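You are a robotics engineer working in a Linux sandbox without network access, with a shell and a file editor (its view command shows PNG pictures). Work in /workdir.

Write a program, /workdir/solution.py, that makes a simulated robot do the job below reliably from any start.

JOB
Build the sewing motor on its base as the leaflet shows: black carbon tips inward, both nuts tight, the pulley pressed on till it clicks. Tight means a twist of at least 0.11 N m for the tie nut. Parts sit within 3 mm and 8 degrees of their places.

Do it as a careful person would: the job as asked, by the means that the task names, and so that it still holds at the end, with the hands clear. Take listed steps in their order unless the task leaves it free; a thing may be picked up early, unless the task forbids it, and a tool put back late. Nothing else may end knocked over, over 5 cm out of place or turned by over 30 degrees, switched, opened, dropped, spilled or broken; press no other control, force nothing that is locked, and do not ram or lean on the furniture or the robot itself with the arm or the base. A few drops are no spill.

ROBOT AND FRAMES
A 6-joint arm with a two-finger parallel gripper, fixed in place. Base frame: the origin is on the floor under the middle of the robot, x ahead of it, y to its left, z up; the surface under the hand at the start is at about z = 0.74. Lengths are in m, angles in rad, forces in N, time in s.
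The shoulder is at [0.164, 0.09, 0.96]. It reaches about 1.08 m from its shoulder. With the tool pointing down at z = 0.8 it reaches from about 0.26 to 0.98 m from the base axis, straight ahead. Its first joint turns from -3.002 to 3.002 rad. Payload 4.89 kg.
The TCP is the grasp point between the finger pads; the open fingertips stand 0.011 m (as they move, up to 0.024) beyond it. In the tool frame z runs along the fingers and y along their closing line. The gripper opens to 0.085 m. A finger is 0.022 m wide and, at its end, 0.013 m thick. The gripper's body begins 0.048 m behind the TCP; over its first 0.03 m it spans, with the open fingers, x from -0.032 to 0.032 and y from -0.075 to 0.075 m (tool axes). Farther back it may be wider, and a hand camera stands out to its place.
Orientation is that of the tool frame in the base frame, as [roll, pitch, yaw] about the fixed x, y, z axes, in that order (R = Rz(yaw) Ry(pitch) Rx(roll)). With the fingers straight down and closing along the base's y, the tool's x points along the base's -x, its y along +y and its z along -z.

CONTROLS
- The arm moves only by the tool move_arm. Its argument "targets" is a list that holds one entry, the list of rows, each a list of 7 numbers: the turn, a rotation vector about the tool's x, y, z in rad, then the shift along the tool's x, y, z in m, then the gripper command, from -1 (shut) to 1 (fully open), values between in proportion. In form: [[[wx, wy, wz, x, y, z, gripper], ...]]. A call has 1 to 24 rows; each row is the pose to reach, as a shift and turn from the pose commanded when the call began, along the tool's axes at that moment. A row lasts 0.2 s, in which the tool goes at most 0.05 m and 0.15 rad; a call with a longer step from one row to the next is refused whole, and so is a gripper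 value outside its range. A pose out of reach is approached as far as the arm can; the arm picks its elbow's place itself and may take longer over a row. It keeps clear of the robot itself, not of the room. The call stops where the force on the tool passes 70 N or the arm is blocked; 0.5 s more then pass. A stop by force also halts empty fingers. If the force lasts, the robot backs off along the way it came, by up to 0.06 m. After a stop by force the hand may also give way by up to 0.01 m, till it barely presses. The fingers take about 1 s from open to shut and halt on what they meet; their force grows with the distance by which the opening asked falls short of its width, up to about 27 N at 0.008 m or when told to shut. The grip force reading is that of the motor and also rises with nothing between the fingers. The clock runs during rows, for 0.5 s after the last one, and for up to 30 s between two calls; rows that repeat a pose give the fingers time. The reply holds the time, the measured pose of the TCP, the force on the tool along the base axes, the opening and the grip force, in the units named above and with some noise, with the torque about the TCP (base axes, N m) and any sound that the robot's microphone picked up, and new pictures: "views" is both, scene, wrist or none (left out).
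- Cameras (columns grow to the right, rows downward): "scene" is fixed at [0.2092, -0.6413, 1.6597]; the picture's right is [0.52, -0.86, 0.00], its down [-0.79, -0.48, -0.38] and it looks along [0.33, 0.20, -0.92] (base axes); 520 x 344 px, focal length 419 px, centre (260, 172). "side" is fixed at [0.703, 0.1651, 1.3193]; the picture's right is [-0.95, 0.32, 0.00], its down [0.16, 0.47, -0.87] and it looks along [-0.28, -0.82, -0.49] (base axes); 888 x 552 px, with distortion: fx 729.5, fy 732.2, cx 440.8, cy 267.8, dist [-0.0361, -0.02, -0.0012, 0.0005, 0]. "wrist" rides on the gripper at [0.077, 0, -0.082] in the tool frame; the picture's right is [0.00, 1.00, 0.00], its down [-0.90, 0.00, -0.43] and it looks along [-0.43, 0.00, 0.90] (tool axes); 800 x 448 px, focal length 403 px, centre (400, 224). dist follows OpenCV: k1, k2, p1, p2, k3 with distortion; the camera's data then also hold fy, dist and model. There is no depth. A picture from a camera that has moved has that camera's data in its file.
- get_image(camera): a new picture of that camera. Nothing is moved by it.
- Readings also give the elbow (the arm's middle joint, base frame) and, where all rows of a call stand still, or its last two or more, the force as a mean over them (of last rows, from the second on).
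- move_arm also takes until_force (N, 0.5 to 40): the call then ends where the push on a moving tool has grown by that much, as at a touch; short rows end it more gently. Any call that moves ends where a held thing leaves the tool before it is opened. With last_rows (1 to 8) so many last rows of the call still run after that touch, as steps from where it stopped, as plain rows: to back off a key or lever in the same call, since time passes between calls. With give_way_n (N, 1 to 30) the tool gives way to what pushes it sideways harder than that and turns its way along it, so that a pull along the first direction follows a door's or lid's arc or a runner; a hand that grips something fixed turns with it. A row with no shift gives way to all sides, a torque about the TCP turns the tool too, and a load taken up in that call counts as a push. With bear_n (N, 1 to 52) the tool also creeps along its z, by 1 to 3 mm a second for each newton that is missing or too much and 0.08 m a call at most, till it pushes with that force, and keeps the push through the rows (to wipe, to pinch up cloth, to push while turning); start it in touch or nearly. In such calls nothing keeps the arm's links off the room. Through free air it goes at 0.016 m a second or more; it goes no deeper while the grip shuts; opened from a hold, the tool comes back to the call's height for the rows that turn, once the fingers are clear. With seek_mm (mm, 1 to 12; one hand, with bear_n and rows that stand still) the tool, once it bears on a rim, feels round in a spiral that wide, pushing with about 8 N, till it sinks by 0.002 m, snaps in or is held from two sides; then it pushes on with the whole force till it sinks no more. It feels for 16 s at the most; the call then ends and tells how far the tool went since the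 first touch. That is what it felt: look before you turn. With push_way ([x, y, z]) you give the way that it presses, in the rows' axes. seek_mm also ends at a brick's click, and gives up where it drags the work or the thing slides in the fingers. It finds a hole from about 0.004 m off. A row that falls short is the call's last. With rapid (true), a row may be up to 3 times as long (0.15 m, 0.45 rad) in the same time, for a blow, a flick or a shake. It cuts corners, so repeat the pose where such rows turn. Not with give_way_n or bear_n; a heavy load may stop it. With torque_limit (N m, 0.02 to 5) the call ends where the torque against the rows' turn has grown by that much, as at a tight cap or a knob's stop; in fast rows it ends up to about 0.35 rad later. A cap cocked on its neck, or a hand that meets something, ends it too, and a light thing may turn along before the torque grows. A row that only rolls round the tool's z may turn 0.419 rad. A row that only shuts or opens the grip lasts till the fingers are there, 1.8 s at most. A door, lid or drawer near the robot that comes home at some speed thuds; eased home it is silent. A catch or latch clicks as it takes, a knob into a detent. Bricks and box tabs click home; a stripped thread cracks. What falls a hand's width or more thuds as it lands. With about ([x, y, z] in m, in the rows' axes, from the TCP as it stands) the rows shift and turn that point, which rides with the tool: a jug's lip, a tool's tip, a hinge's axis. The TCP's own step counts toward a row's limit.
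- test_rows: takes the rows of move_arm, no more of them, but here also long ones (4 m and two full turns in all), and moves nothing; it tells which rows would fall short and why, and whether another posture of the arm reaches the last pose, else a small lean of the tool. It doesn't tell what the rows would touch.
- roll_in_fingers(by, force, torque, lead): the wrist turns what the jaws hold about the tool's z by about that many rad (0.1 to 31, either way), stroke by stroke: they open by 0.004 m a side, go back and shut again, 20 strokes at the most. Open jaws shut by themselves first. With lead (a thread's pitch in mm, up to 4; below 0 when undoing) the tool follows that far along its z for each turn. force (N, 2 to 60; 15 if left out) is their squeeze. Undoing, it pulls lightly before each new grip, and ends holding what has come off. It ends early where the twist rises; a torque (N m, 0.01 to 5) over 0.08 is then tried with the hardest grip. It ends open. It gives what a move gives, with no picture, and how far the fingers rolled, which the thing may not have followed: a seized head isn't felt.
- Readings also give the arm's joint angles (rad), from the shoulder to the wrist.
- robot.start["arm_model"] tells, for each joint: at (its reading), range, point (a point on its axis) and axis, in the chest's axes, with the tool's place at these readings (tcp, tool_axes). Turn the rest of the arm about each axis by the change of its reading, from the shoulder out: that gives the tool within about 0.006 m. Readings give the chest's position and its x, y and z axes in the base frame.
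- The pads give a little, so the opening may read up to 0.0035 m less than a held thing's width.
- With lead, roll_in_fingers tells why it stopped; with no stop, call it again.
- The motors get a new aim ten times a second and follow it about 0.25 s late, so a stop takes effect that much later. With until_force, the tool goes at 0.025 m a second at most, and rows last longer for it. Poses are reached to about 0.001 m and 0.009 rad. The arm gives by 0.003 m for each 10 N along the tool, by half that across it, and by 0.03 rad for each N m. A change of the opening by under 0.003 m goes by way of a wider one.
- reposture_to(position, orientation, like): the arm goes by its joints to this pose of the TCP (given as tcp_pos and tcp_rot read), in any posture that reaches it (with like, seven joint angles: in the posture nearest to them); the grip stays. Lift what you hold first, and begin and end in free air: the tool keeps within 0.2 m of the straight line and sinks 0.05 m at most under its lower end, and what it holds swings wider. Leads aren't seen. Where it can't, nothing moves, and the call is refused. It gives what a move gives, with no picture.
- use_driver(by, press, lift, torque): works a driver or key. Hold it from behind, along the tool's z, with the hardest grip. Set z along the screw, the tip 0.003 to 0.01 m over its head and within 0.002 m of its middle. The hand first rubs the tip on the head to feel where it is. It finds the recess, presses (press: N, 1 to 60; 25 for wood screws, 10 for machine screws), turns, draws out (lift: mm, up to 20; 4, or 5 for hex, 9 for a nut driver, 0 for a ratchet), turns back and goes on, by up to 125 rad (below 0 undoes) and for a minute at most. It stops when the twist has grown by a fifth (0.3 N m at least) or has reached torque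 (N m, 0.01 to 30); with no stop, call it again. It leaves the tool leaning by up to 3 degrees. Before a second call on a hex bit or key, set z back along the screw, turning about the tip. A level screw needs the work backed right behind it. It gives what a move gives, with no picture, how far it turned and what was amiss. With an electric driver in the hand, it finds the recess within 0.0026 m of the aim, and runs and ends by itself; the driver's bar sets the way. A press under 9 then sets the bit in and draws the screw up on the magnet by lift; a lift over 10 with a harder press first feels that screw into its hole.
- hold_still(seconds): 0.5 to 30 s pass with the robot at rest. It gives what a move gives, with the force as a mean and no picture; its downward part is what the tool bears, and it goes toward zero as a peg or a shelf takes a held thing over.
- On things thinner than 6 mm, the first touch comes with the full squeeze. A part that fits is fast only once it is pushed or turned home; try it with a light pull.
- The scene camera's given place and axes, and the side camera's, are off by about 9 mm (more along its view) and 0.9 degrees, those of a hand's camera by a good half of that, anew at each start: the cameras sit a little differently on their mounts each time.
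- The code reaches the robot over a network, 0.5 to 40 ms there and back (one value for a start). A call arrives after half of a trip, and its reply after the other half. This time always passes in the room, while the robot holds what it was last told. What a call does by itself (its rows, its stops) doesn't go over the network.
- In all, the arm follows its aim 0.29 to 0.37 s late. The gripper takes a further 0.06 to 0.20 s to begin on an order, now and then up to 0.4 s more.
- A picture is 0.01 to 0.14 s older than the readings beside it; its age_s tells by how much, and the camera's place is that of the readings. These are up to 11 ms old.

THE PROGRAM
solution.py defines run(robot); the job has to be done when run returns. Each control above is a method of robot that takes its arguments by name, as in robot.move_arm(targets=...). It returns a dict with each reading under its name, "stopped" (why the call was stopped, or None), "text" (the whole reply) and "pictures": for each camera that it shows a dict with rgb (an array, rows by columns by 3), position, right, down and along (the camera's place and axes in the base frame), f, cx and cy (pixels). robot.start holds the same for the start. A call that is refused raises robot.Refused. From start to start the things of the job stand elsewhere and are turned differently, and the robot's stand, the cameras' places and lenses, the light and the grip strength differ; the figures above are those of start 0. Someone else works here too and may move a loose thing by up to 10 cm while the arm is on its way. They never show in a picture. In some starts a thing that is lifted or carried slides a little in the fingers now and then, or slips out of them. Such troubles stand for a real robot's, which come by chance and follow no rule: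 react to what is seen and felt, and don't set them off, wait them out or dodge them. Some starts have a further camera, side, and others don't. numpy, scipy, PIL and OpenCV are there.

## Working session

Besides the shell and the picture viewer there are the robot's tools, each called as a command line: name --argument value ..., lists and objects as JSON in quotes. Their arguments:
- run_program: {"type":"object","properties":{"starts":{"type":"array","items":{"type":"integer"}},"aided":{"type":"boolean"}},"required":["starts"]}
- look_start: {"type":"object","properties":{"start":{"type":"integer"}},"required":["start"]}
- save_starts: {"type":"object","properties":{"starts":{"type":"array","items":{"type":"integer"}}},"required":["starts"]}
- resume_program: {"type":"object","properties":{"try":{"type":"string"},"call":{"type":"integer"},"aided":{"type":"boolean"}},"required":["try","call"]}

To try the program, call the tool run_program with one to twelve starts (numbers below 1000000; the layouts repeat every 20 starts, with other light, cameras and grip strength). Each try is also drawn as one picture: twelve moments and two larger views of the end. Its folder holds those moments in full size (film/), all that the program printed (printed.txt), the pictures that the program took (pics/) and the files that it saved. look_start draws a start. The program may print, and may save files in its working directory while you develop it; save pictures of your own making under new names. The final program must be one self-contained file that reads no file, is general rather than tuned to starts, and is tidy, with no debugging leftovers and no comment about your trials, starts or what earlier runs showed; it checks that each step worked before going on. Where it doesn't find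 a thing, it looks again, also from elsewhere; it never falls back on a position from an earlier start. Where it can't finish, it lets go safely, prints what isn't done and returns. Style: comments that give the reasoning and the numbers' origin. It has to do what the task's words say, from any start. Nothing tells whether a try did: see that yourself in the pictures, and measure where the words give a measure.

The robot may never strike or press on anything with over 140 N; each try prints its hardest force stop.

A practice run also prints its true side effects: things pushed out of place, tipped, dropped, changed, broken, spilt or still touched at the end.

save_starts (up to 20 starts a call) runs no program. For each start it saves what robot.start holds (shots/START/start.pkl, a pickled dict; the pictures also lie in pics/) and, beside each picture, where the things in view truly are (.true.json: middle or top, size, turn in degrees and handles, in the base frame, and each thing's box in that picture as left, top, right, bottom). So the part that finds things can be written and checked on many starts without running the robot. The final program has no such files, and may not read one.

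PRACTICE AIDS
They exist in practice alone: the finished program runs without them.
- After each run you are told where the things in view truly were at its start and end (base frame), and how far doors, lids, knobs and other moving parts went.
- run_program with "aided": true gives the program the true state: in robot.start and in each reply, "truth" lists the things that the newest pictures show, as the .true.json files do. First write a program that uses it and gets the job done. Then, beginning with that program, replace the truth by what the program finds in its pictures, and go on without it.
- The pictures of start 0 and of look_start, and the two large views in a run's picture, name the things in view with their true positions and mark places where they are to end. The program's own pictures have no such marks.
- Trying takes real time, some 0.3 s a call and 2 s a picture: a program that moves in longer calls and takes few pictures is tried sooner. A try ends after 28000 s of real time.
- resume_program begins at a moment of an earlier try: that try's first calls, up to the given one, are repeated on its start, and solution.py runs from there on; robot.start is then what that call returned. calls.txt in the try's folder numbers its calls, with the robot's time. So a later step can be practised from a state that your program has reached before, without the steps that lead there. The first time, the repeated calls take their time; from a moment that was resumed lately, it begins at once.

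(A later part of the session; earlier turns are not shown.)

```bash
cd /workdir; cat dev/src/65_grips.py
```

```text
# ---------------------------------------------------------------- planning grips

# How each standing part is held, across its y axis: its width there, and how high above its
# foot the fingertips are. They stay clear of whatever the part goes into.
GRIPS = {BRUSH: (12.3, 15), RING: (44, 4), ARMATURE: (6, 85), FAN: (13.8, 6.5),
         SHELL: (56, 45), COVER: (18, 11), NUT: (18.4, 8.5), PULLEY: (22, 8.5)}

# A part that has fallen over is held that far from its foot: at its widest, or the armature by its shaft.
WAISTS = {BRUSH: [18], RING: [14], ARMATURE: [40, 85], FAN: [1.5], SHELL: [34], COVER: [7], NUT: [12.5], PULLEY: [11.5]}

# Swung farther than this, the hand would put its camera, or the box opposite, on the bench.
LEAST_SWING, MOST_SWING = np.radians([-55, 42])


class Grip:
    """A way to hold a part: the hand's pose in the part's frame, and the part's width in it."""

    def __init__(self, hand, width, play):
        self.hand, self.width = hand, width
        self.opening = min(width + play, OPEN)


def standing_grip(shape, turn, play=16.0):
    width, height = GRIPS[shape]
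    middle = shape.points[:, 1].min() + np.ptp(shape.points[:, 1]) / 2
    return Grip(hand_down((0, middle, height + tip_reach(width)), turn), width, play)


def lowest(hand, opening):
    """The height of the hand's lowest corner, its closing line being level."""
    x0, x1, _, end = hand_blocks(opening).T
    return hand[2, 3] + np.min(np.minimum(x0 * hand[2, 0], x1 * hand[2, 0]) + end * hand[2, 2])


class Planner:
    """Chooses grips and places for one part, clear of all the other things."""

    def __init__(self, bench, part):
        self.bench, self.part, self.shape = bench, part, part.shape
        self.points = bench.obstacles(but=part)

    def strain(self, hand):
        return self.bench.arm.strain(heading_of(hand))

    def room(self, hand, opening):
        """How near the hand comes to anything. The wrist, 242 mm behind the TCP, stays off the
        leaflet behind the tray and off the walls at its sides, and within the 860 mm that the arm
        reaches from its first joint at any swing."""
        tcp, wrist = carry(hand, np.array([(0, 0, 0), (0, 0, -242)]))
        if np.hypot(wrist[0] - 60, wrist[1]) > (890 if lean_of(hand) > 3 else 860):
            return -np.inf
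        tcp, wrist = carry(inverse(self.bench.tray.pose), np.array([tcp, wrist]))
        if wrist[1] > max(tcp[1] + 10, 110) or abs(wrist[0]) > max(abs(tcp[0]) + 10, 330):
            return -np.inf
        return clearance(hand, opening, self.points)

    def upright_grip(self):
        """The best grip for mounting the part; None if it doesn't stand or is hemmed in."""
        pose = self.part.pose
        if lean_of(pose) > 0.07:
            return None
        turns = np.arange(0, 2 * np.pi - 0.01, np.pi if self.shape.period else np.pi / 6)
        grips = [standing_grip(self.shape, turn, play) for play in (16, 6) for turn in turns]
        rooms = [self.room(pose @ grip.hand, grip.opening) for grip in grips]
        best = np.argmax([min(room, 8) + min(grip.opening - grip.width, 10) - self.strain(pose @ grip.hand) - 100 * (room < 1)
                          for grip, room in zip(grips, rooms)])
        if rooms[best] < 1:
            return None
        if self.shape.period is None:
            # A round part counts as turned the way it is gripped, so that it goes in with the
            # fingers clear of the tie rods.
            turn = upright((0, 0, 0), heading_of(grips[best].hand))
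            self.part.pose, grips[best].hand = pose @ turn, inverse(turn) @ grips[best].hand
        return grips[best]

    def swung_grips(self, lean):
        """Grips from which a swing of the hand leaves the part with that lean (None: as it is).
        Yields (worth, grip, swing at the end)."""
        shape, pose = self.shape, self.part.pose
        axis, body = pose[:3, 2], carry(pose, shape.body)
        if lean_of(pose) < 0.07 and shape in (RING, COVER):
            # Round where they are held, these can be lifted out from whichever side has room.
            for turn, play in itertools.product(np.arange(12) * np.pi / 6, (10, 5)):
                grip = standing_grip(shape, turn, play)
                yield 15 + play / 2 - self.strain(pose @ grip.hand), grip, 0
        if abs(axis[2]) < 0.99:
            headings = np.arctan2(axis[1], axis[0]) + np.arange(0, 4, 1 if lean is None else 2) * QUARTER
        else:
            headings = yaw_of(pose) + np.arange(0, 2 * np.pi - 0.01, QUARTER if shape.period else np.pi / 6)
        for heading, height in itertools.product(headings, WAISTS[shape]):
            ahead, across = upright((0, 0, 0), heading)[:3, :2].T
            waist = carry(pose, np.array([0, 0, height]))
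            spread = body[np.abs((body - waist) @ ahead) < 16] @ across
            width = np.ptp(spread)
            waist += across * (spread.min() + width / 2 - waist @ across)
            signed = np.arctan2(axis @ ahead, axis[2])
            for by in {0} if lean is None else {wrapped(signed - lean), wrapped(signed + lean)}:
                least, most = LEAST_SWING - min(by, 0), MOST_SWING - max(by, 0)
                if least > most or width > OPEN - 10:
                    continue
                swings = np.linspace(least, most, 2 + int((most - least) / 0.25))
                # The waist may lie anywhere on the pad, the deeper the better. Just to be lifted
                # away from the tray's rim, a part may be held above it.
                for swing, aside, deep, play in itertools.product(
                        np.append(swings, np.clip(-by / 2, least, most)), (-9, -7, -4, 0, 4, 7, 9),
                        (2, 4, 7, 10) if by else (-2, 2, 4, 7), (10, 5)):
                    hand = hand_down(waist, heading, swing) @ frame((aside, 0, deep - tip_reach(width)))
                    grip = Grip(inverse(pose) @ hand, width, play)
                    end = hand_down((0, 0, 0), 0, swing + by)
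                    end = shape.set_on(0, end @ inverse(grip.hand)) @ grip.hand
                    # To stand, the part has to reach the felt before a finger does; on its side it may drop a little.
                    if lowest(hand, width) > self.bench.floor(waist) + 0.8 and lowest(end, width) > (-7 if lean else 0.8):
                        hold = min(deep, 7) + min(11 - abs(aside), 7) + play / 2 - abs(height - WAISTS[shape][0]) / 5
                        hold -= 15 * (body[:, 2].max() - lowest(hand, width) < 3.5)  # the tips ride over so low an edge
                        yield hold - 4 * max(abs(swing), abs(swing + by)) - self.strain(hand), grip, swing + by

    def place(self, grip, swing):
        """The part's pose where the hand, at that swing, has most room to set it down on the tray."""
        bench, shape = self.bench, self.shape
        held = shape.set_on(bench.level + FELT, hand_down((0, 0, 0), 0, swing) @ inverse(grip.hand))
        stands = lean_of(held) < 0.2
        held = shifted(held, -(held[:3, 3] if stands else shape.middle(held)) * (1, 1, 0))
        near = cKDTree(self.points[:, :2])
        spots = carry(bench.tray.pose, np.mgrid[-112:113:16, -96:97:16, 0:1].reshape(3, -1).T)
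        spots = spots[near.query(spots[:, :2])[0] > 15]
        in_holder = stands and shape is ARMATURE
        best, most = None, -np.inf
        for spot, turn in itertools.product([bench.holder.pose[:3, 3]] if in_holder else spots, np.arange(12) * np.pi / 6):
            pose = upright((*spot[:2], 0), yaw_of(bench.tray.pose) + turn) @ held
            hand = pose @ grip.hand
            free = 25 if in_holder else near.query(carry(pose, shape.body[::9])[:, :2])[0].min()
            worth = min(free, 25) - self.strain(hand)
            if free < 4 or worth + 40 < most:
                continue
            room = self.room(hand, grip.opening)
            if room > 2:
                worth += min(room, 20)
                if not stands:  # it will be picked up again from its top end
                    hand = hand_down(shape.middle(pose), np.arctan2(pose[1, 2], pose[0, 2]), -0.87) @ frame((0, 0, -28))
                    worth += 5 * np.clip(self.room(hand, grip.opening), -20, 4) - self.strain(hand)
                if worth > most:
                    best, most = pose, worth
        return best

    def move(self):
        """A grip and a new pose that bring the part nearer to standing free: upright if one swing
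        can do it, else on its side, else just moved to where there is room."""
        lean = lean_of(self.part.pose)
        # A disc doesn't stay on its edge: righted as far as the hand can, it falls on its foot.
        halfway = QUARTER if self.shape.height > self.shape.radius else abs(lean - 0.99 * (MOST_SWING - LEAST_SWING))
        for goal in (0, halfway, None) if lean > 0.8 else (0, None):
            tried = set()
            for _, grip, swing in sorted(self.swung_grips(goal), key=lambda plan: -plan[0]):
                hand = self.part.pose @ grip.hand
                # Where the part lies just as it did before an attempt, that grip has failed.
                fresh = all(distance(hand, before) > 8 for before in self.part.gripped)
                if round(2 * swing) not in tried and fresh and self.room(hand, grip.opening) > 1:
                    tried.add(round(2 * swing))
                    pose = self.place(grip, swing)
                    if pose is not None:
                        return grip, pose
        raise Stuck(f"the {self.shape.name} lies where the fingers cannot get at it")
```

```bash
cd /workdir; cat dev/src/70_job.py
```

```text
# ---------------------------------------------------------------- the job

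# The leaflet's steps: each part's seat on the base, and the height at which its foot can first meet something.
NUT_START, NUT_HOME, PITCH = 108.3, 103.1, 0.8  # the tie rods' thread
STEPS = [(BRUSH, upright((0, 15.1, 20.3)), 34), (BRUSH, upright((0, -15.1, 20.3), np.pi), 34),
         (RING, upright((0, 0, 48.6)), 53), (ARMATURE, upright((0, 0, 20.4)), 79),
         (FAN, upright((0, 0, 82.5)), 128), (SHELL, upright((0, 0, 29.4)), 128), (COVER, upright((0, 0, 93.3)), 128),
         (NUT, upright((ROD_X, 0, NUT_START)), 117), (NUT, upright((-ROD_X, 0, NUT_START)), 117),
         (PULLEY, upright((0, 0, 116)), 128)]

# N m. The wrist reads the task's twist only to about 0.04, so twice as much is asked for;
# weak fingers slip before that, at about 0.14.
TIGHT, FIRM = 0.11, 0.22


class Job:
    def __init__(self, robot):
        self.arm = Arm(robot)
        self.bench = Bench(self.arm)
        # The part in the fingers, the grip on it, its pose in the hand, and where it was taken from.
        self.held = self.grip = self.in_hand = self.origin = None
        self.to_do = [*(f"mount the {shape.name}" for shape, *_ in STEPS), "tighten both nuts", "press the pulley home"]

    def holding(self):
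        """The held part's pose; raises Mishap if the fingers have lost it."""
        part, pose = self.held, self.arm.pose @ self.in_hand
        if self.arm.opening < self.grip.width - 4:
            # It fell somewhere on the way from where it was last felt.
            part.pose, self.held = shifted(pose, (part.pose[:3, 3] - pose[:3, 3]) / 2), None
            raise Mishap(f"the {part.shape.name} has left the fingers")
        part.pose = pose
        return pose

    def take(self, part, grip):
        arm, bench, shape = self.arm, self.bench, part.shape
        hand = part.pose @ grip.hand
        depth = carry(part.pose, shape.body)[:, 2].max() - lowest(hand, grip.width)
        arm.grip = grip.opening
        # Someone may have moved things: look from high up, and again from just above the part.
        bench.travel(bench.lifted(shifted(hand, (0, 0, depth + 10))))
        if not bench.check([arm.look()]):
            raise Mishap("something is not where it was")
        arm.go(shifted(hand, (0, 0, depth + 10)))
        # One slanted picture can't improve on the three that found a fallen part.
        part.sure = bench.measure(part if lean_of(hand) > 3.1 else copy(part), [arm.look()], bench.things(but=part))
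        if not part.sure:
            raise Mishap(f"the {shape.name} is not where it was")
        hand, part.sure = part.pose @ grip.hand, False
        part.gripped.append(hand)
        arm.go(shifted(hand, (0, 0, depth + 4)))
        if arm.feel(hand, 4, 4):
            if arm.pose[2, 3] > hand[2, 3] + 2:
                raise Mishap("the fingers met something")
            arm.go(shifted(arm.pose, (0, 0, 0.7)))
        arm.set_grip(SHUT)
        if abs(arm.opening - grip.width) > 2.5:
            raise Mishap(f"the fingers did not close on the {shape.name}")
        self.held, self.grip, self.origin = part, grip, part.pose
        # The fingers centre the part between them.
        self.in_hand = inverse(arm.pose) @ part.pose
        self.in_hand[1, 3] -= (self.in_hand @ grip.hand)[1, 3]

    def carry_to(self, pose):
        """Up, across and down, till the held part has that pose."""
        hand = pose @ inverse(self.in_hand)
        hang = max(hand[2, 3] - carry(pose, self.held.shape.body)[:, 2].min(), 25)
        self.arm.go(self.bench.lifted(self.arm.aim, hang))
        self.holding()
        self.bench.travel(hand, hang)
        self.holding()

    def lower(self, goal):
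        """Feels down till the held part is at the goal, and round for the hole where it is caught
        on a rim. Returns whether it went in."""
        arm, shape = self.arm, self.held.shape

        def over():
            return self.holding()[2, 3] - goal[2, 3]

        # Harder than this, a push on its rim tips the wide ring in the fingers.
        step = 1 if shape is RING else 2
        arm.feel_down(over() + 5, 3, step)
        # A ring that has tipped rests on both sides and tells no way: later steps also try either way.
        for sway in (0, 0, 0, 0, 0, 1, -2, 0, 2.5, -3, 1.5, 0):
            if shape in (RING, SHELL) and 1.2 < over() < 7:
                arm.nudge(self.holding()[:3, 3], sway * goal[:3, 0])
        # Feeling round may drag the base along, or roll the ring round: lifting and aiming anew comes first.
        for _ in range(2):
            if over() > 4.5 and shape is not RING:
                arm.go(shifted(arm.aim, (*(goal - self.holding())[:2, 3], 3)))
                arm.feel_down(over() + 5, 3, step)
        for reach in (2, 3):
            if over() > 4.5 and shape is not RING:
                arm.seek(10, reach)
                arm.feel_down(over() + 5, 3, step)
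        # A slide in the fingers that was too small to see brings a part home a little early.
        return over() < 4.5

    def let_go(self):
        """Opens the fingers just enough and lifts them clear."""
        arm, part = self.arm, self.held
        self.holding()
        arm.set_grip(min(self.grip.opening, self.grip.width + (4 if part.shape is BRUSH else 10)))
        self.held = None
        depth = carry(part.pose, part.shape.body)[:, 2].max() - lowest(arm.aim, self.grip.width)
        arm.go(shifted(arm.aim, (0, 0, depth + 10)), step=10)

    def set_down(self, pose):
        """Puts the held part down in that pose: on the felt, or the armature into its holder."""
        into_holder = self.held.shape is ARMATURE and lean_of(pose) < 0.2
        self.carry_to(shifted(pose, (0, 0, 30 if into_holder else 10)))
        if into_holder:
            self.lower(pose)
        else:
            self.arm.feel_down(25, 2, 1.5)
            self.arm.go(shifted(self.arm.pose, (0, 0, 0.5)))
        self.let_go()

    def aligned(self, seat, height):
        """The held part's pose at that height over its seat. Where two headings fit, it takes the
        one that spares the wrist."""
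        goal = self.bench.base.pose @ shifted(seat, (0, 0, height - seat[2, 3]))

        def cost(pose):
            heading = heading_of(pose @ inverse(self.in_hand))
            return self.arm.strain(heading) + abs(wrapped(heading - heading_of(self.arm.aim)))
        return min((goal @ upright((0, 0, 0), turn) for turn in ([0] if self.held.shape is BRUSH else [0, np.pi])), key=cost)

    def hand_over(self, seat, height):
        return self.aligned(seat, height) @ inverse(self.in_hand)

    def sight(self):
        """Checks the hold on the part, and the base's place under it."""
        bench, shape, view = self.bench, self.held.shape, self.arm.look()
        pose = self.holding()
        # The part may have slid down in the fingers; one picture tells by how much to about 1 mm.
        fits = [rated(shape, shifted(pose, (0, 0, -slide)), [view], (0.5, 0.5, 2, 1e-5, 1e-5, 1e-5))
                for slide in (0, 2.5, 5, 7.5, 10)]
        merit, slid = best_of(fits)
        slide = pose[2, 3] - slid[2, 3] - 0.8  # a part that hasn't slid measures that much
        if merit > 0.25 and slide > 2:
            pose = shifted(pose, (0, 0, -slide))
        if shape is RING:
            pose = turned_to_coils(pose, [view], bench.things())
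        self.in_hand = inverse(self.arm.pose) @ pose
        bench.base.sure = bench.measure(bench.base, [view], [*bench.things(but=bench.base), (shape, pose)])
        if not bench.base.sure:
            raise Mishap("the base is not where it was")

    def insert(self, seat, entry):
        """Brings the held part into its seat, by eye and then by feel."""
        arm = self.arm
        for _ in range(3):
            self.carry_to(self.aligned(seat, TRAVEL))
            self.sight()
            if entry + 30 < TRAVEL:
                arm.go(self.hand_over(seat, TRAVEL))
                if arm.feel(self.hand_over(seat, entry + 6), 4, 5):
                    raise Mishap("the way down is not free")
                self.sight()
            arm.go(self.hand_over(seat, entry + 5))
            if self.lower(self.bench.base.pose @ seat):
                return
        raise Mishap(f"the {self.held.shape.name} does not go in")

    def seated(self, part, seat):
        """Whether the part, as last measured, is in its seat, whichever way it is turned."""
        off = inverse(self.bench.base.pose @ seat) @ part.pose
        return np.linalg.norm(part.shape.middle(off) - part.shape.middle(np.eye(4))) < 2.3 and lean_of(off) < 0.09

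    def turned_right(self, part, seat):
        # The rails hold a brush square, so only its carbon's side is in question.
        turn = wrapped(yaw_of(part.pose) - yaw_of(self.bench.base.pose @ seat), part.shape.period or 1e-9)
        return abs(turn) < (0.3 if part.shape is BRUSH else 0.08)

    def inspect(self, part, seat):
        """Measures a part that was just let go of in the motor. Returns whether it sits right."""
        bench, shape = self.bench, part.shape
        part.sure = True
        views = bench.inspect_base()
        goal, others = bench.base.pose @ seat, bench.things(but=part)
        if shape is RING:
            goal = turned_to_coils(goal, views, others)
        # The seat is weighed against the part being caught on a rim, askew or back to front.
        # It was felt to go in, so those need a clearly better fit to be believed.
        rivals = [settle(shape, shifted(goal, (0, 0, rise)), views, others) for rise in (0, 7)]
        if shape is BRUSH:
            rivals.append(rated(shape, goal @ upright((0, 0, 0), np.pi), views, SNUG, others))
        merit, pose = rated(shape, goal, views, SNUG, others)
        _, part.pose = best_of([(merit + 0.1, pose), *rivals])
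        part.sure = merit > FAINT and self.seated(part, seat)
        return part.sure and self.turned_right(part, seat)

    def recover(self, mishap=None):
        """Gets the hand empty and clear; what it holds goes back where it was."""
        if mishap:
            print(f"Starting the step afresh: {mishap}.")
        with suppress(Mishap):
            if self.held:
                self.set_down(self.origin)
        self.held = None
        if self.arm.grip == SHUT:
            self.arm.set_grip(self.arm.opening + 10)
        self.arm.go(self.bench.lifted(self.arm.aim))

    def mount(self, shape, seat, entry):
        """One step of the leaflet, begun afresh after each mishap."""
        bench = self.bench
        part = next(part for part in bench.loose if part.shape is shape)
        for _ in range(15):
            try:
                bench.find_missing()
                in_seat = self.seated(part, seat)
                if in_seat and self.turned_right(part, seat):
                    break
                planner = Planner(bench, part)
                grip = planner.upright_grip()
                if grip is None:
                    grip, pose = planner.move()
                    self.take(part, grip)
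                    self.set_down(pose)
                    continue
                self.take(part, grip)
                if in_seat and shape is RING:
                    self.sight()
                    self.arm.go(self.hand_over(seat, seat[2, 3] + 0.7), step=5)
                else:
                    self.insert(seat, entry)
                self.let_go()
                # A pulley that has clicked home is not to be pulled at again.
                if (shape is PULLEY and self.arm.clicked) or self.inspect(part, seat):
                    break
            except Mishap as mishap:
                self.recover(mishap)
        else:
            raise Stuck(f"the {shape.name} would not go into its place")
        bench.loose.remove(part)
        bench.built.append((shape, seat))

    def hand_on(self, shape, seat):
        """The nearer of the two hand poses that hold a mounted part."""
        return min((self.bench.base.pose @ seat @ standing_grip(shape, turn).hand for turn in (0, np.pi)),
                   key=lambda pose: abs(wrapped(heading_of(pose) - heading_of(self.arm.aim))))

    def square_ring(self):
        """Checks that the armature has not rolled the ring round on its way in, and turns it back if so."""
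        arm, bench = self.arm, self.bench
        seat, width = dict(bench.built)[RING], GRIPS[RING][0]
        for _ in range(6):
            try:
                views = bench.inspect_base()
                goal = bench.base.pose @ seat
                turn = wrapped(yaw_of(turned_to_coils(goal, views, bench.things())) - yaw_of(goal), np.pi)
                if abs(turn) < 0.08:
                    return
                # Held 11 mm higher than usual, the ring leaves the gripper's body clear of the shaft;
                # within 0.4 rad of square the fingers are clear of the tie rods.
                half = np.clip(turn / 2, -0.4, 0.4)
                hand = self.hand_on(RING, seat @ upright((0, 0, 11), half))
                arm.grip = width + 10
                bench.travel(shifted(hand, (0, 0, 20)))
                arm.feel(hand, 4, 4)
                arm.set_grip(SHUT)
                arm.go(arm.aim @ upright((0, 0, 0), 2 * half))
                self.recover()
            except Mishap as mishap:
                self.recover(mishap)
        raise Stuck("the field ring stays turned")

    def turn_nut(self, index, by, torque):
        """Screws one of the mounted nuts on, by that much at most. Returns whether it took that twist."""
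        arm, bench = self.arm, self.bench
        seat = bench.built[index][1]
        try:
            arm.grip = GRIPS[NUT][0] + 10
            bench.travel(shifted(self.hand_on(NUT, seat), (0, 0, 25)), 0)
            if not bench.measure(bench.base, [arm.look()]):
                bench.inspect_base()
            arm.go(shifted(self.hand_on(NUT, seat), (0, 0, 14)))
            arm.feel(self.hand_on(NUT, seat), 4, 4)
            turned, felt = arm.screw(by, torque, PITCH)
            arm.go(shifted(arm.aim, (0, 0, 20)))
        except Mishap as mishap:
            self.recover(mishap)
            return False
        height = max(seat[2, 3] - PITCH * turned / (2 * np.pi), NUT_HOME + 1)
        bench.built[index] = NUT, upright((*seat[:2, 3], height))
        return felt

    def tighten_nuts(self):
        """Runs the nuts down in turn, as one tightened alone tips the cover up under the other.
        Once both bite they are pulled up firmly, and then each has to stand the task's twist."""
        nuts = [index for index, (shape, _) in enumerate(self.bench.built) if shape is NUT]
        for _ in range(9):
            if all([self.turn_nut(index, 16, TIGHT) for index in nuts]):
                for index in 2 * nuts:
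                    self.turn_nut(index, 3, FIRM)
                if all(self.turn_nut(index, 3, TIGHT) for index in nuts):
                    return
        raise Stuck("the nuts do not get tight")

    def press_pulley(self):
        """Presses on the pulley with the shut fingers, harder each time, till its click is heard."""
        arm, bench = self.arm, self.bench
        for force in (12, 25, 40):
            if arm.clicked:
                break
            try:
                bench.inspect_base()
                arm.grip = SHUT
                bench.travel(bench.lifted(hand_down(bench.base.pose[:3, 3], heading_of(arm.aim))))
                arm.feel_down(22, force, 1)
                arm.go(bench.lifted(arm.aim))
            except Mishap as mishap:
                self.recover(mishap)
        if not arm.clicked:
            raise Stuck("the pulley does not click")

    def build(self):
        self.bench.survey(self.arm.reply["pictures"]["scene"])
        for shape, seat, entry in STEPS:
            if shape is PULLEY:
                self.tighten_nuts()
                self.to_do.remove("tighten both nuts")
                self.arm.clicked = False
            self.mount(shape, seat, entry)
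            if shape is ARMATURE:
                self.square_ring()
            self.to_do.remove(f"mount the {shape.name}")
        self.press_pulley()
        self.to_do.remove("press the pulley home")

    def withdraw(self):
        """Ends with the hand empty, open and well above the work."""
        self.recover()
        self.arm.go(self.bench.lifted(self.arm.aim, 100))
        self.arm.set_grip(OPEN)


def run(robot):
    job = Job(robot)
    for phase in (job.build, job.withdraw):
        try:
            phase()
        except (Stuck, Mishap, robot.Refused) as trouble:
            print(f"Giving up: {trouble}.")
    print(f"Not done: {', '.join(job.to_do)}." if job.to_do else "The motor is built.")
```

```bash
cd /workdir; cat dev/src/50_arm.py dev/src/60_bench.py
```

```text
# ---------------------------------------------------------------- the arm

OPEN, SHUT = 85.0, 0.0
PAD_TINT = np.array([1.07, 1, 0.85])  # the pads' red, green and blue in the room's light, without a cast


class Mishap(Exception):
    """Something did not go as planned: look again and start the step afresh."""


class Stuck(Exception):
    """The job cannot go on."""


def hand_blocks(opening):
    """The hand as blocks that reach back along the tool: least and most x, most |y|, most z."""
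    tip, half = tip_reach(opening), opening / 2
    return np.array([(-11, 11, half + 15, tip),        # fingers
                     (-20, 20, half + 33, tip - 33),   # their links
                     (-32, 32, 40, -48),               # the gripper's body
                     (-42, 42, 42, -76),               # the wrist
                     (-62, 102, 18, -76)])             # the camera and the box opposite it


def clearance(hand, opening, points):
    """How near the hand comes to the points."""
    x, y, z = carry(inverse(hand), points).T
    return min(np.max([x0 - x, x - x1, np.abs(y) - half, z - end], axis=0).min()
               for x0, x1, half, end in hand_blocks(opening))


def aimed(target, far, heading, swing):
    """The hand's pose that has the target in the middle of the picture, that far from the camera."""
    hand = hand_down((0, 0, 0), heading, swing)
    camera = hand @ CAMERA_IN_HAND
    return shifted(hand, np.asarray(target) - far * camera[:3, 2] - camera[:3, 3])


class Arm:
    """The robot in mm, in the frame in which its hand camera sees the world."""

    def __init__(self, robot):
        self.robot = robot
        self.mount = np.eye(4)
        self.biases = [np.zeros(6)]  # the hand's pose by each picture, against its pose by the readings
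        self.pad_colours = np.zeros(3)
        self.clicked = False
        self.read(robot.start)
        self.aim, self.grip = self.pose, OPEN  # what the hand was last told

    def read(self, reply):
        self.reply = reply
        self.reading = frame(1000 * np.array(reply["tcp_pos"]), Rotation.from_euler("xyz", reply["tcp_rot"]).as_rotvec())
        self.opening = 1000 * reply["grip_width"]
        self.clicked |= any(word in reply["text"].partition("heard")[2] for word in ("snap", "click"))
        # The heading at which the last joint would be in the middle of its range.
        self.middle = wrapped(heading_of(self.reading) + reply["joint angles"][-1])

    @property
    def pose(self):
        bias = np.mean(self.biases, axis=0)
        return frame(self.reading[:3, 3] + bias[:3], bias[3:]) @ frame(turn=turn_of(self.reading))

    def strain(self, heading):
        """A cost that grows steeply towards the end of the last joint's range."""
        return abs(wrapped(heading - self.middle)) ** 4 / 8

    def look(self):
        view = View(self.robot.get_image(camera="wrist")["pictures"]["wrist"], self.opening, self.mount)
        self.biases.append(np.r_[view.hand[:3, 3] - self.reading[:3, 3], turn_of(view.hand @ inverse(self.reading))])
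        if self.opening > OPEN - 5:
            self.pad_colours += view.pad_colour()
        view.balance = PAD_TINT * self.pad_colours[1] / self.pad_colours
        return view

    def follow(self, poses, **options):
        """Runs through the poses, one a row. Returns whether nothing stopped it."""
        for first in range(0, len(poses), 24):
            part = poses[first:first + 24]
            steps = [inverse(self.aim) @ pose for pose in part]
            # The robot rounds rows to 1 mrad and 0.1 mm; doing so here keeps track of what it was told.
            rows = [[*turn_of(step).round(3).tolist(), *(step[:3, 3] / 1000).round(4).tolist(), 2 * self.grip / OPEN - 1]
                    for step in steps]
            self.read(self.robot.move_arm(targets=[rows], views="none", **options))
            if self.reply["stopped"]:
                # The commanded pose stays on the path, as far along it as the tool got.
                path = [between(a, b, share) for a, b in zip([self.aim, *part], part) for share in np.linspace(0, 1, 21)]
                self.aim = min(path, key=lambda pose: distance(pose, self.pose))
                if distance(self.aim, self.pose) > 3:
                    self.aim = self.pose
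                return False
            self.aim = self.aim @ frame(1000 * np.array(rows[-1][3:6]), rows[-1][:3])
            if "bear_n" not in options and distance(self.aim, self.pose) > 10:
                self.aim = self.pose
                raise Mishap("the arm fell short of its aim")
        return True

    def path(self, start, end, step):
        """Poses from start to end. The heading goes round the way that the wrist can turn."""
        headings = [self.middle + wrapped(heading_of(pose) - self.middle) for pose in (start, end)]
        tips = [upright((0, 0, 0), -heading) @ frame(turn=turn_of(pose)) for heading, pose in zip(headings, (start, end))]
        turn = abs(headings[1] - headings[0]) + np.linalg.norm(turn_of(inverse(tips[0]) @ tips[1]))
        count = int(max(np.linalg.norm(end[:3, 3] - start[:3, 3]) / step, turn / 0.14)) + 1
        return [upright(start[:3, 3] + share * (end[:3, 3] - start[:3, 3]),
                        headings[0] + share * (headings[1] - headings[0])) @ between(*tips, share)
                for share in np.arange(1, count + 1) / count]

    def go(self, *targets, step=45.0):
        """Moves through free air. It rests a row at each target, as the arm's lag would cut the corner."""
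        poses = [self.aim]
        for target in targets:
            if distance(poses[-1], target) > 0.1:
                poses += [*self.path(poses[-1], target, step), target]
        if not self.follow([*poses[1:], poses[-1]]):
            raise Mishap(self.reply["stopped"])
        # The arm lands within about 0.5 mm of its aim, now here, now there: a share of each
        # miss takes out what is lasting in it.
        self.aim = between(self.aim, self.pose, 0.3)

    def feel(self, target, force=3.0, step=2.0):
        """Moves slowly towards the target and stops at a touch. Returns whether it touched."""
        return not self.follow(self.path(self.aim, target, step), until_force=force)

    def feel_down(self, by, force=3.0, step=2.0):
        return self.feel(shifted(self.aim, (0, 0, -by)), force, step)

    def set_grip(self, opening):
        self.grip = float(np.clip(opening, SHUT, OPEN))
        self.follow([self.aim] * 2)

    def way_down(self):
        return (-self.aim[2, :3]).round(3).tolist()

    def seek(self, force, reach):
        """Bears straight down and feels round for the hole."""
        self.follow([self.aim] * 4, bear_n=force, seek_mm=reach, push_way=self.way_down())
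        self.aim = self.pose

    def nudge(self, foot, sway):
        """Bears with 4 N and takes a small step away from the side on which the held thing rests
        on a rim, and with any push from the side (the arm gives 0.15 mm a newton)."""
        force = np.array(self.reply["wrist_force"])
        moment = self.reply["moment"] - np.cross((foot - self.pose[:3, 3]) / 1000, force)
        away = np.array([moment[1], -moment[0], 0])
        target = shifted(self.aim, sway + 0.6 * away / (np.linalg.norm(away) + 0.01) + 0.1 * force * (1, 1, 0))
        self.follow([target] * 5, bear_n=4, push_way=self.way_down())
        self.aim[2, 3] = self.pose[2, 3] - 1

    def screw(self, by, torque, lead):
        """Turns what is between the fingers with their hardest grip, and leaves them open.
        Returns how far they rolled, and whether the twist reached the torque."""
        self.read(self.robot.roll_in_fingers(by=by, force=60, torque=torque, lead=lead))
        self.aim, self.grip = self.pose, self.opening
        why = self.reply["stopped"] or ""
        if "nothing" in why:
            raise Mishap(why)
        # Where the fingers slip, the reply tells at what twist.
        slipped = re.search(r"about ([\d.]+) N m", why)
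        return abs(self.reply["fingers rolled"]), float(slipped[1]) >= torque if slipped else "twist" in why


# ---------------------------------------------------------------- what stands where

TRAVEL = 140.0  # things are carried this high above the bench: the finished motor is 132 mm tall
LEAFLET_FOOT = 180.0  # the leaflet stands about this far behind the tray's middle and leans back by 35 degrees
FOUND = 0.38    # a thing that is there has a merit of 0.45 or more; clutter reaches 0.3
FAINT = 0.27    # a steel part on its side, in a blurred picture, has little more than this
THERE = 0.33    # likewise for the support of a fit: 0.45 or more, and 0.25 at most on bare felt

# The ways a fallen part can come to rest: its lean and its roll about its own axis, in degrees.
RESTS = {BRUSH: [(90, 0), (90, 90), (90, 180), (90, 270), (180, 0)], RING: [(90, 0), (180, 0)], ARMATURE: [(90, 0)],
         FAN: [(140, 0), (180, 0)], SHELL: [(90, 0)], COVER: [(155, 90), (180, 0)],
         NUT: [(90, 0), (180, 0)], PULLEY: [(90, 0), (180, 0)]}


class Thing:
    def __init__(self, shape, pose):
        self.shape, self.pose = shape, pose
        self.sure = True  # false once it may have moved unseen
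        self.gripped = []  # the hand's pose at each attempt to take it
        self.least = THERE  # the support that shows it to be still there

    def __iter__(self):
        return iter((self.shape, self.pose))

    @property
    def middle(self):
        return self.shape.middle(self.pose)


def turned_to_coils(pose, views, others):
    """The field ring's pose with its x axis through the coils; its edges are round and can't tell.
    Each coil spans 140 degrees of the grey top."""
    angles = np.radians(np.arange(360.0))
    rings = carry(pose, np.array([np.column_stack([radius * np.cos(angles), radius * np.sin(angles), 0 * angles + 28.3])
                                  for radius in (17.5, 19, 20.5)]))
    copper = sum((sample(layers_of(view)["coloured"], view.project(rings)).mean(axis=0) - 0.5) * seen(view, rings[1], others)
                 for view in views)
    turns = np.radians(np.arange(-90.0, 90))
    coils = ramp(np.abs(wrapped(angles - turns[:, None], np.pi)), *np.radians([84, 56]))
    return pose @ upright((0, 0, 0), turns[np.argmax(coils @ copper)])


class Bench:
    """Keeps track of the tray, the base and the parts by the hand camera."""

    def __init__(self, arm):
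        self.arm = arm
        self.level = BENCH_Z
        self.tray = self.base = self.holder = None
        self.loose = []  # parts that are not yet mounted
        self.built = []  # (shape, pose on the base)

    def things(self, but=None):
        """Everything as (shape, pose) pairs."""
        things = (self.tray, self.holder, self.base, *self.loose)
        return [*(tuple(thing) for thing in things if thing and thing.sure and thing is not but),
                *((shape, self.base.pose @ seat) for shape, seat in self.built)]

    def obstacles(self, but=None):
        """Points all through everything, and on the leaflet."""
        x, z = np.mgrid[-450:100:10, 0:270:10].reshape(2, -1)
        leaflet = carry(self.tray.pose, np.column_stack([x, LEAFLET_FOOT + 0.7 * z, z]))
        return np.vstack([leaflet, *(carry(pose, shape.body) for shape, pose in self.things(but))])

    def floor(self, points):
        """The height of the felt or the bench under the points."""
        return self.level + FELT * np.all(np.abs(carry(inverse(self.tray.pose), points)[..., :2]) < (137, 122), axis=-1)

    def lifted(self, hand, hang=25.0):
        """The hand's pose raised till what hangs that far below the TCP is clear of everything."""
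        return shifted(hand, (0, 0, max(0, self.level + TRAVEL + hang - hand[2, 3])))

    def travel(self, target, hang=25.0):
        """Up, across and down to the target. A hand that is swung far turns upright on the way:
        swung, its wrist would sweep wide and out of reach."""
        ends = [self.lifted(pose, hang) for pose in (self.arm.aim, target)]
        across = [pose if lean_of(pose) > 2.8 else hand_down(pose[:3, 3], heading_of(pose)) for pose in ends]
        self.arm.go(ends[0], *across[:2 * (distance(*ends) > 15)], ends[1], target)

    def view(self, target, far, turn=0.0, swing=0.0):
        """A picture of the target, with the hand turned that far from looking away from the robot."""
        self.arm.grip = OPEN
        with suppress(Mishap):  # a picture from short of the aim serves as well
            self.travel(aimed(target, far, np.arctan2(target[1], target[0]) + turn, swing))
        return self.arm.look()

    def views_round(self, target, close=False):
        """Pictures of the target from three sides; with close, from as near as the other things allow."""
        points = self.obstacles()
        turns = (-1.5, 0, 1.5) if wrapped(heading_of(self.arm.aim) - self.arm.middle) < 0 else (1.5, 0, -1.5)
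        views = []
        for turn in turns:
            heading = np.arctan2(target[1], target[0]) + turn
            near = [far for far in (180, 210, 240) if close and clearance(aimed(target, far, heading, 0), OPEN, points) > 20]
            views.append(self.view(target, min(near, default=280), turn))
        return views

    def measure(self, thing, views, others=None):
        """Fits the thing where it was last seen. Returns whether it is still there."""
        others = self.things(but=thing) if others is None else others
        pose, support = fit(thing.shape, thing.pose, views, STANDING, others)
        if thing.shape is RING and lean_of(pose) < 0.5:
            pose = turned_to_coils(pose, views, others)
        if support > thing.least:
            thing.pose = pose
        return support > thing.least

    def check(self, views):
        """Marks the loose parts that should show in the pictures and don't. Returns whether all is as known."""
        for part in self.loose:
            others = self.things(but=part)
            showing_it = [view for view in views if seen(view, carry(part.pose, part.shape.points), others).mean() > 0.8]
            if part.sure and showing_it:
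                now = copy(part)
                part.sure = self.measure(now, showing_it, others) and gap(now.pose, part.pose) < 6
        return all(part.sure for part in self.loose)

    def overview(self, shape, middle, least=FOUND):
        """Looks for the tray or the base from high up, first over the middle, then from either side."""
        outward = np.append(middle[:2], 0) / np.linalg.norm(middle[:2])
        for aside, turn in ((0, 0), (0, 1.3), (-200, 0), (200, 0), (0, -1.3)):
            target = middle + aside * np.cross((0, 0, 1), outward)
            view = self.view(target, 500, turn, -0.2)
            merit, pose = best_of(search(shape, upright((*target[:2], self.level)), 300, [view], count=2))
            if merit > least:
                return pose
        raise Stuck(f"the {shape.name} is not to be seen")

    def survey(self, scene):
        """Finds the tray, calibrates the hand camera over its felt, and finds the parts and the base."""
        # The scene camera is aimed at the work.
        eye, along = 1000 * np.array(scene["position"]), np.array(scene["along"])
        work = eye + along * (self.level - eye[2]) / along[2]
        # Before the calibration, the long edges of the tray only match in part.
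        middle = self.overview(TRAY, work, least=0.25)[:3, 3]
        base = self.overview(BASE, work)
        views = [self.view(middle, far, turn, swing) for far, turn, swing in
                 ((280, 1.3, -0.3), (300, 1.3, 0.3), (340, 0, -0.2), (270, 0, 0.2), (300, -1.3, 0.3), (280, -1.3, -0.3))]
        self.arm.mount, self.level, miss = calibrate(views)
        if miss > 1:
            raise Stuck("the hand camera could not be calibrated")
        for view in views:
            view.pose = view.given @ self.arm.mount
        _, tray = best_of(search(TRAY, upright((*middle[:2], self.level)), 30, views[2:4], count=1))
        # The tray's y axis is made to point away from the robot, towards the leaflet.
        self.tray = Thing(TRAY, tray @ upright((0, 0, 0), np.pi * (tray[:2, 1] @ middle[:2] < 0)))
        for shape in (COVER, SHELL, RING, ARMATURE, FAN, PULLEY, NUT, NUT, BRUSH, BRUSH):
            part = Thing(shape, shifted(self.tray.pose, (0, 0, FELT)))
            merit, pose = best_of(search(shape, part.pose, 180, views[1:4], self.things()))
            part.sure = merit > FOUND
            if part.sure:
                part.pose = pose
                self.measure(part, views)
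            self.loose.append(part)
        self.base = Thing(BASE, upright((*base[:2, 3], self.level), yaw_of(base)))
        self.base.sure = False
        self.inspect_base()
        self.find_missing()
        self.holder = Thing(HOLDER, next(part.pose for part in self.loose if part.shape is ARMATURE))

    def possible(self, shape, pose, others):
        """Whether a part can be there: not inside another thing, not sunk into the floor, and not
        among the parts printed on the leaflet."""
        body = carry(pose, shape.body)
        inside = sum(other.contains(carry(inverse(place), body)).mean() for other, place in others)
        return (inside < 0.15 and np.max(self.floor(body) - body[:, 2]) < 3
                and carry(inverse(self.tray.pose), shape.middle(pose))[1] < LEAFLET_FOOT + 15)

    def spot(self, part, guess, reach, views):
        """Searches the pictures round the guessed pose for the part, however it lies. Returns its merit and pose."""
        shape, others, middle = part.shape, self.things(but=part), part.shape.middle(guess)

        def top(spots):
            return np.maximum(self.floor(spots), relief(spots, others))

        def likeliest(found):
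            return best_of(pair for pair in found if self.possible(shape, pair[1], others))

        found = []
        for lean, roll in [(0, 0), *RESTS[shape]]:
            rest = frame(turn=(0, np.radians(lean), 0)) @ upright((0, 0, 0), np.radians(roll))
            rest = shape.set_on(0, shifted(rest, middle - shape.middle(rest)))
            # The armature is long enough to come to lie across other things, or it drops back into its holder.
            rises = [lambda spots, by=by: self.floor(spots) + by for by in (0, 9, 18)[:1 + 2 * bool(lean)]]
            for rise in rises if shape is ARMATURE else [top]:
                found += search(shape, rest, reach, views, others, 2 if reach > 20 else 1, rise)
        found.sort(key=lambda pair: -pair[0])
        merit, pose = likeliest(found)
        if merit > 0.5 and (lean_of(pose) < 0.01 or reach > 20):
            return merit, pose
        # It may lean on something, or sit askew in the motor. Resting squarely is likelier,
        # and a free fit always gains a little.
        leaning = [settle(shape, start, views, others) for start in (guess, *(pose for _, pose in found[:3]))]
        # End for end or back to front, most parts look much alike.
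        _, pose = best_of(leaning)
        half = frame((0, 0, shape.height / 2))
        leaning += [settle(shape, pose @ half @ frame(turn=turn) @ inverse(half), views, others) for turn in np.pi * np.eye(3)]
        return likeliest([*found, *((merit - 0.05, pose) for merit, pose in leaning)])

    def places_to_search(self, part):
        """Where the part was last, and then the whole tray and the bench round it and the motor."""
        yield part.pose
        spots = carry(self.tray.pose, np.array([(x, y, FELT) for x in (0, -150, 150) for y in (-70, 70)]))
        for spot in sorted([*spots, self.base.pose[:3, 3]], key=lambda spot: np.linalg.norm(spot - part.middle)):
            yield upright(spot)

    def find(self, part):
        """Looks for a part that was dropped or moved, first widely, then from close by. If it shows
        clearly nowhere, the likeliest sight counts: the fingers will tell whether it is the part."""
        shape, sights = part.shape, []
        for place in self.places_to_search(part):
            views = self.views_round(np.minimum(shape.middle(place), (np.inf, np.inf, self.level + 30)))
            self.check(views)
            merit, pose = self.spot(part, place, 150, views)
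            if merit > FAINT - 0.05 and all(gap(pose, known) > 5 for _, known in sights):
                views = self.views_round(shape.middle(pose), close=True)
                sights.append(self.spot(part, pose, 16, views))
                if sights[-1][0] > FOUND:
                    break
                sights = [sight for sight in sights if sight[0] > FAINT]
        merit, pose = best_of(sights)
        if not merit:
            raise Stuck(f"the {shape.name} is not to be found")
        part.pose, part.sure, part.least = pose, True, min(THERE, 0.55 * merit)
        if shape is RING and lean_of(pose) < 0.5:
            part.pose = turned_to_coils(pose, self.views_round(part.middle), self.things(but=part))

    def find_missing(self):
        if not self.base.sure:
            self.inspect_base()
        for part in 2 * self.loose:  # looking for one may show that another has gone
            if not part.sure:
                self.find(part)

    def motor_views(self):
        """Two pictures of the motor from close above, a quarter turn apart."""
        self.arm.grip = OPEN
        yaw = yaw_of(self.base.pose)
        headings = sorted((yaw + k * QUARTER for k in range(4)), key=lambda h: abs(wrapped(h - self.arm.middle)))[:3]
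        views = []
        for heading in sorted(headings, key=lambda h: abs(wrapped(h - heading_of(self.arm.aim))))[:2]:
            self.travel(self.lifted(hand_down(self.base.pose[:3, 3], heading)))
            views.append(self.arm.look())
        return views

    def inspect_base(self):
        """Measures the base, wherever it has got to. Returns the pictures."""
        base = self.base

        def moved_to(pose):
            # The base looks the same after half a turn, but what is mounted on it stays on its side.
            base.pose = pose @ upright((0, 0, 0), np.pi * (pose[:3, 0] @ base.pose[:3, 0] < 0))

        for _ in range(3):
            views = self.motor_views()
            if base.sure and self.measure(base, views):
                return views
            motor = joined([(BASE, np.eye(4)), *self.built])
            for _, pose in search(motor, base.pose, 24, views, count=1):
                moved_to(pose)
            base.sure = self.measure(base, views)
            if base.sure:
                return views
            moved_to(self.overview(motor, base.pose[:3, 3], least=FAINT))
        raise Stuck("the motor base cannot be made out")
```

```bash
cd /workdir; cat dev/debug.py; cat dev/sum.sh dev/lg.sh; ls runs/026_start152 | head -30; cat runs/026_start152/printed.txt | head -50
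```

```text
# ---- development only
import pickle, builtins, time as _time, traceback
np.set_printoptions(precision=2,suppress=True,linewidth=170)
NOTES=[]; COUNT=[0]; JOB=[None]; _LOG=open('log.txt','w')
def print(*a,**k):
    k.setdefault('file',_LOG); builtins.print(*a,**k); _LOG.flush()
_look=Arm.look
def _logged_look(self):
    pic=self.robot.get_image; got=[]
    class R:
        def get_image(s,**k): got.append(pic(**k)); return got[-1]
    robot=self.robot; self.robot=R()
    try: v=_look(self)
    finally: self.robot=robot
    COUNT[0]+=1; v.n=COUNT[0]; j=JOB[0]
    pickle.dump(dict(png=cv2.imencode('.png',v.rgb)[1],given=v.given,f=v.f,centre=v.centre,opening=v.opening,mount=self.mount,reading=self.reading,time=self.reply['time'],truth=got[0].get('truth'),
        balance=v.balance,held=j and j.held and (j.held.shape.name,j.in_hand),things=j and j.bench.base and [(s.name,p) for s,p in j.bench.things(but=j.held)]),open(f'view{v.n:03d}.pk','wb'))
    return v
Arm.look=_logged_look
def note(v,things,label,about=None):
    NOTES.append((v.n,[(s.name,p) for s,p in things],label,about)); pickle.dump(NOTES,open('notes.pk','wb'))
def _extra(r): return r['text'].split('chest axes')[-1].split(']]',1)[-1].replace('\n',';')[:230]
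def _rel(p):
    j=JOB[0]; r=inverse(j.bench.base.pose)@p; return f'{r[:3,3]} lean {np.degrees(lean_of(r)):.1f} yaw {np.degrees(yaw_of(r)):.1f}'
def _wrap(cls,name,after):
    f=getattr(cls,name,None)
    if f is None: return
    def g(self,*a,**k):
        try: out=f(self,*a,**k)
        except (Mishap,Stuck) as e:
            if not getattr(e,'told',0): e.told=1; print(f"{JOB[0].arm.reply['time']:.0f} !! {name} {type(e).__name__}: {e} | view {COUNT[0]} hand {JOB[0].arm.pose[:3,3]} w {JOB[0].arm.opening:.1f}")
            raise
        t=after(self,out,*a,**k)
        if t: print(f"{JOB[0].arm.reply['time']:.0f} {name} {t}")
        return out
    setattr(cls,name,g)
_held=lambda: _rel(JOB[0].arm.pose@JOB[0].in_hand) if JOB[0].held else JOB[0].arm.pose[:3,3]
_wrap(Arm,'feel',lambda s,o,*a,**k: o and f"{_held()} {'SNAP' if 'heard' in s.reply['text'] else ''} {_extra(s.reply) if 'heard' in s.reply['text'] else ''}")
_wrap(Arm,'seek',lambda s,o,*a,**k: f"{_held()} {str(s.reply['stopped'])[:40]}")
_wrap(Arm,'screw',lambda s,o,*a,**k: f"{o} hand {_rel(s.pose)} {_extra(s.reply)}")
_wrap(Arm,'go',lambda s,o,*a,**k: 'heard' in s.reply['text'] and _extra(s.reply))
_fit=fit; LAST=[0,0]
def fit(*a,**k):
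    out=_fit(*a,**k); LAST[:]=out[::-1]; return out
_coils=turned_to_coils
def turned_to_coils(*a):
    LAST[1]=_coils(*a); return LAST[1]
_measure=Bench.measure
def _logged_measure(self,thing,views,*a,**k):
    old=thing.pose; out=_measure(self,thing,views,*a,**k); d=inverse(old)@LAST[1]
    if not out or LAST[0]<0.42 or np.linalg.norm(d[:3,3])>2.5: print(f"   measure {thing.shape.name} views {[v.n for v in views]} sup {LAST[0]:.2f} moved {d[:3,3]} {np.degrees(turn_of(d))}")
    return out
Bench.measure=_logged_measure
def _spot(s,o,p,m,r,views):
    if o[1] is None: return f"{p.shape.name} none"
    note(views[1],[(p.shape,o[1])],f'{o[0]:.2f}'); return f"{p.shape.name} r{r} views {views[0].n}-{views[-1].n} merit {o[0]:.2f} mid {p.shape.middle(o[1])} lean {np.degrees(lean_of(o[1])):.0f}"
_wrap(Bench,'spot',_spot)
_wrap(Arm,'nudge',lambda s,o,*a,**k: f"{_held()[:22]} F {s.reply['wrist_force']} M {s.reply['moment']}")
_wrap(Planner,'move',lambda s,o: f"{s.shape.name} lean {np.degrees(lean_of(s.part.pose)):.0f} -> {np.degrees(lean_of(o[1])):.0f} swing {180-np.degrees(lean_of(s.part.pose@o[0].hand)):.0f} w {o[0].width:.1f} to {carry(inverse(s.bench.tray.pose),s.shape.middle(o[1]))}")
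_best=best_of; BEST=[0]
def best_of(found):
    out=_best(found); BEST[0]=out[0]; return out
_wrap(Bench,'survey',lambda s,o,*a: f"mount {s.arm.mount[:3,3]} level {s.level:.1f} base {s.base.pose[:3,3]} {np.degrees(yaw_of(s.base.pose)):.0f}")
_wrap(Bench,'find',lambda s,o,p,*a,**k: f"{p.shape.name} {p.pose[:3,3]} lean {np.degrees(lean_of(p.pose)):.0f} view {COUNT[0]}")
_wrap(Job,'take',lambda s,o,p,*a: f"== {p.shape.name} at {p.pose[:3,3]} w {s.arm.opening:.1f} F {s.arm.reply['finger_force']} view {COUNT[0]}")
_wrap(Job,'inspect',lambda s,o,p,*a: f"{p.shape.name} {o} {BEST[0]:.2f} {_rel(p.pose)} view {COUNT[0]}")
for _n in ('insert','let_go','mount','turn_nut','set_down','carry_to','press_pulley'): _wrap(Job,_n,lambda *a,**k: None)
_init=Job.__init__
def _logged_init(self,robot): _init(self,robot); JOB[0]=self
Job.__init__=_logged_init
_run=run
def run(robot):
    try: _run(robot)
    except Exception: print(traceback.format_exc()); builtins.print('CRASH')
    j=JOB[0]; print('END',j.arm.reply['time'],len(j.bench.built),'cpu',round(_time.process_time())); builtins.print('built',len(j.bench.built))
#!/bin/bash
# usage: sum.sh prefix ; one story per start
for d in runs/$1_start*; do echo "--- ${d#*start} F$(grep -h 'take == tie' $d/log.txt | tail -1 | sed 's/.* F //; s/ view.*//') seeks $(grep -c ' seek ' $d/log.txt) nuts $(grep ' screw ' $d/log.txt | sed 's/.*screw (//; s/, True).*/T/; s/, False).*/F/; s/^16.005F//; s/^3.002F/-/; s/\(\.[0-9]\)[0-9]*/\1/' | tr -s '\n' ' ')"; grep "!!\|Giving\|Not done\|inspect.*False\| move \|Error" $d/log.txt | grep -v "left the tool" | sed 's/carbon //; s/motor //; s/field //; s/belt //; s/tie //; s/ | view/ v/; s/Mishap: the//; s/ hand \[.*//' | cut -c1-110; done
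#!/bin/bash
# usage: lg.sh prefix starts... ; short logs
p=$1; shift
for k in "$@"; do echo "--- $k"; grep -v "survey\| feel \| find \|^  File\|^    [a-z~^]" runs/${p}_start$k/log.txt | sed 's/carbon //; s/motor //; s/field //; s/belt //; s/tie //; s/end cover/cover/; s/  */ /g' | cut -c1-${W:-120}; done
calls.txt
film
film.png
log.txt
notes.pk
pics
printed.txt
solution.py
view001.pk
view002.pk
view003.pk
view004.pk
view005.pk
view006.pk
view007.pk
view008.pk
view009.pk
view010.pk
view011.pk
view012.pk
view013.pk
view014.pk
view015.pk
view016.pk
view017.pk
view018.pk
view019.pk
view020.pk
view021.pk
view022.pk
built 10
```

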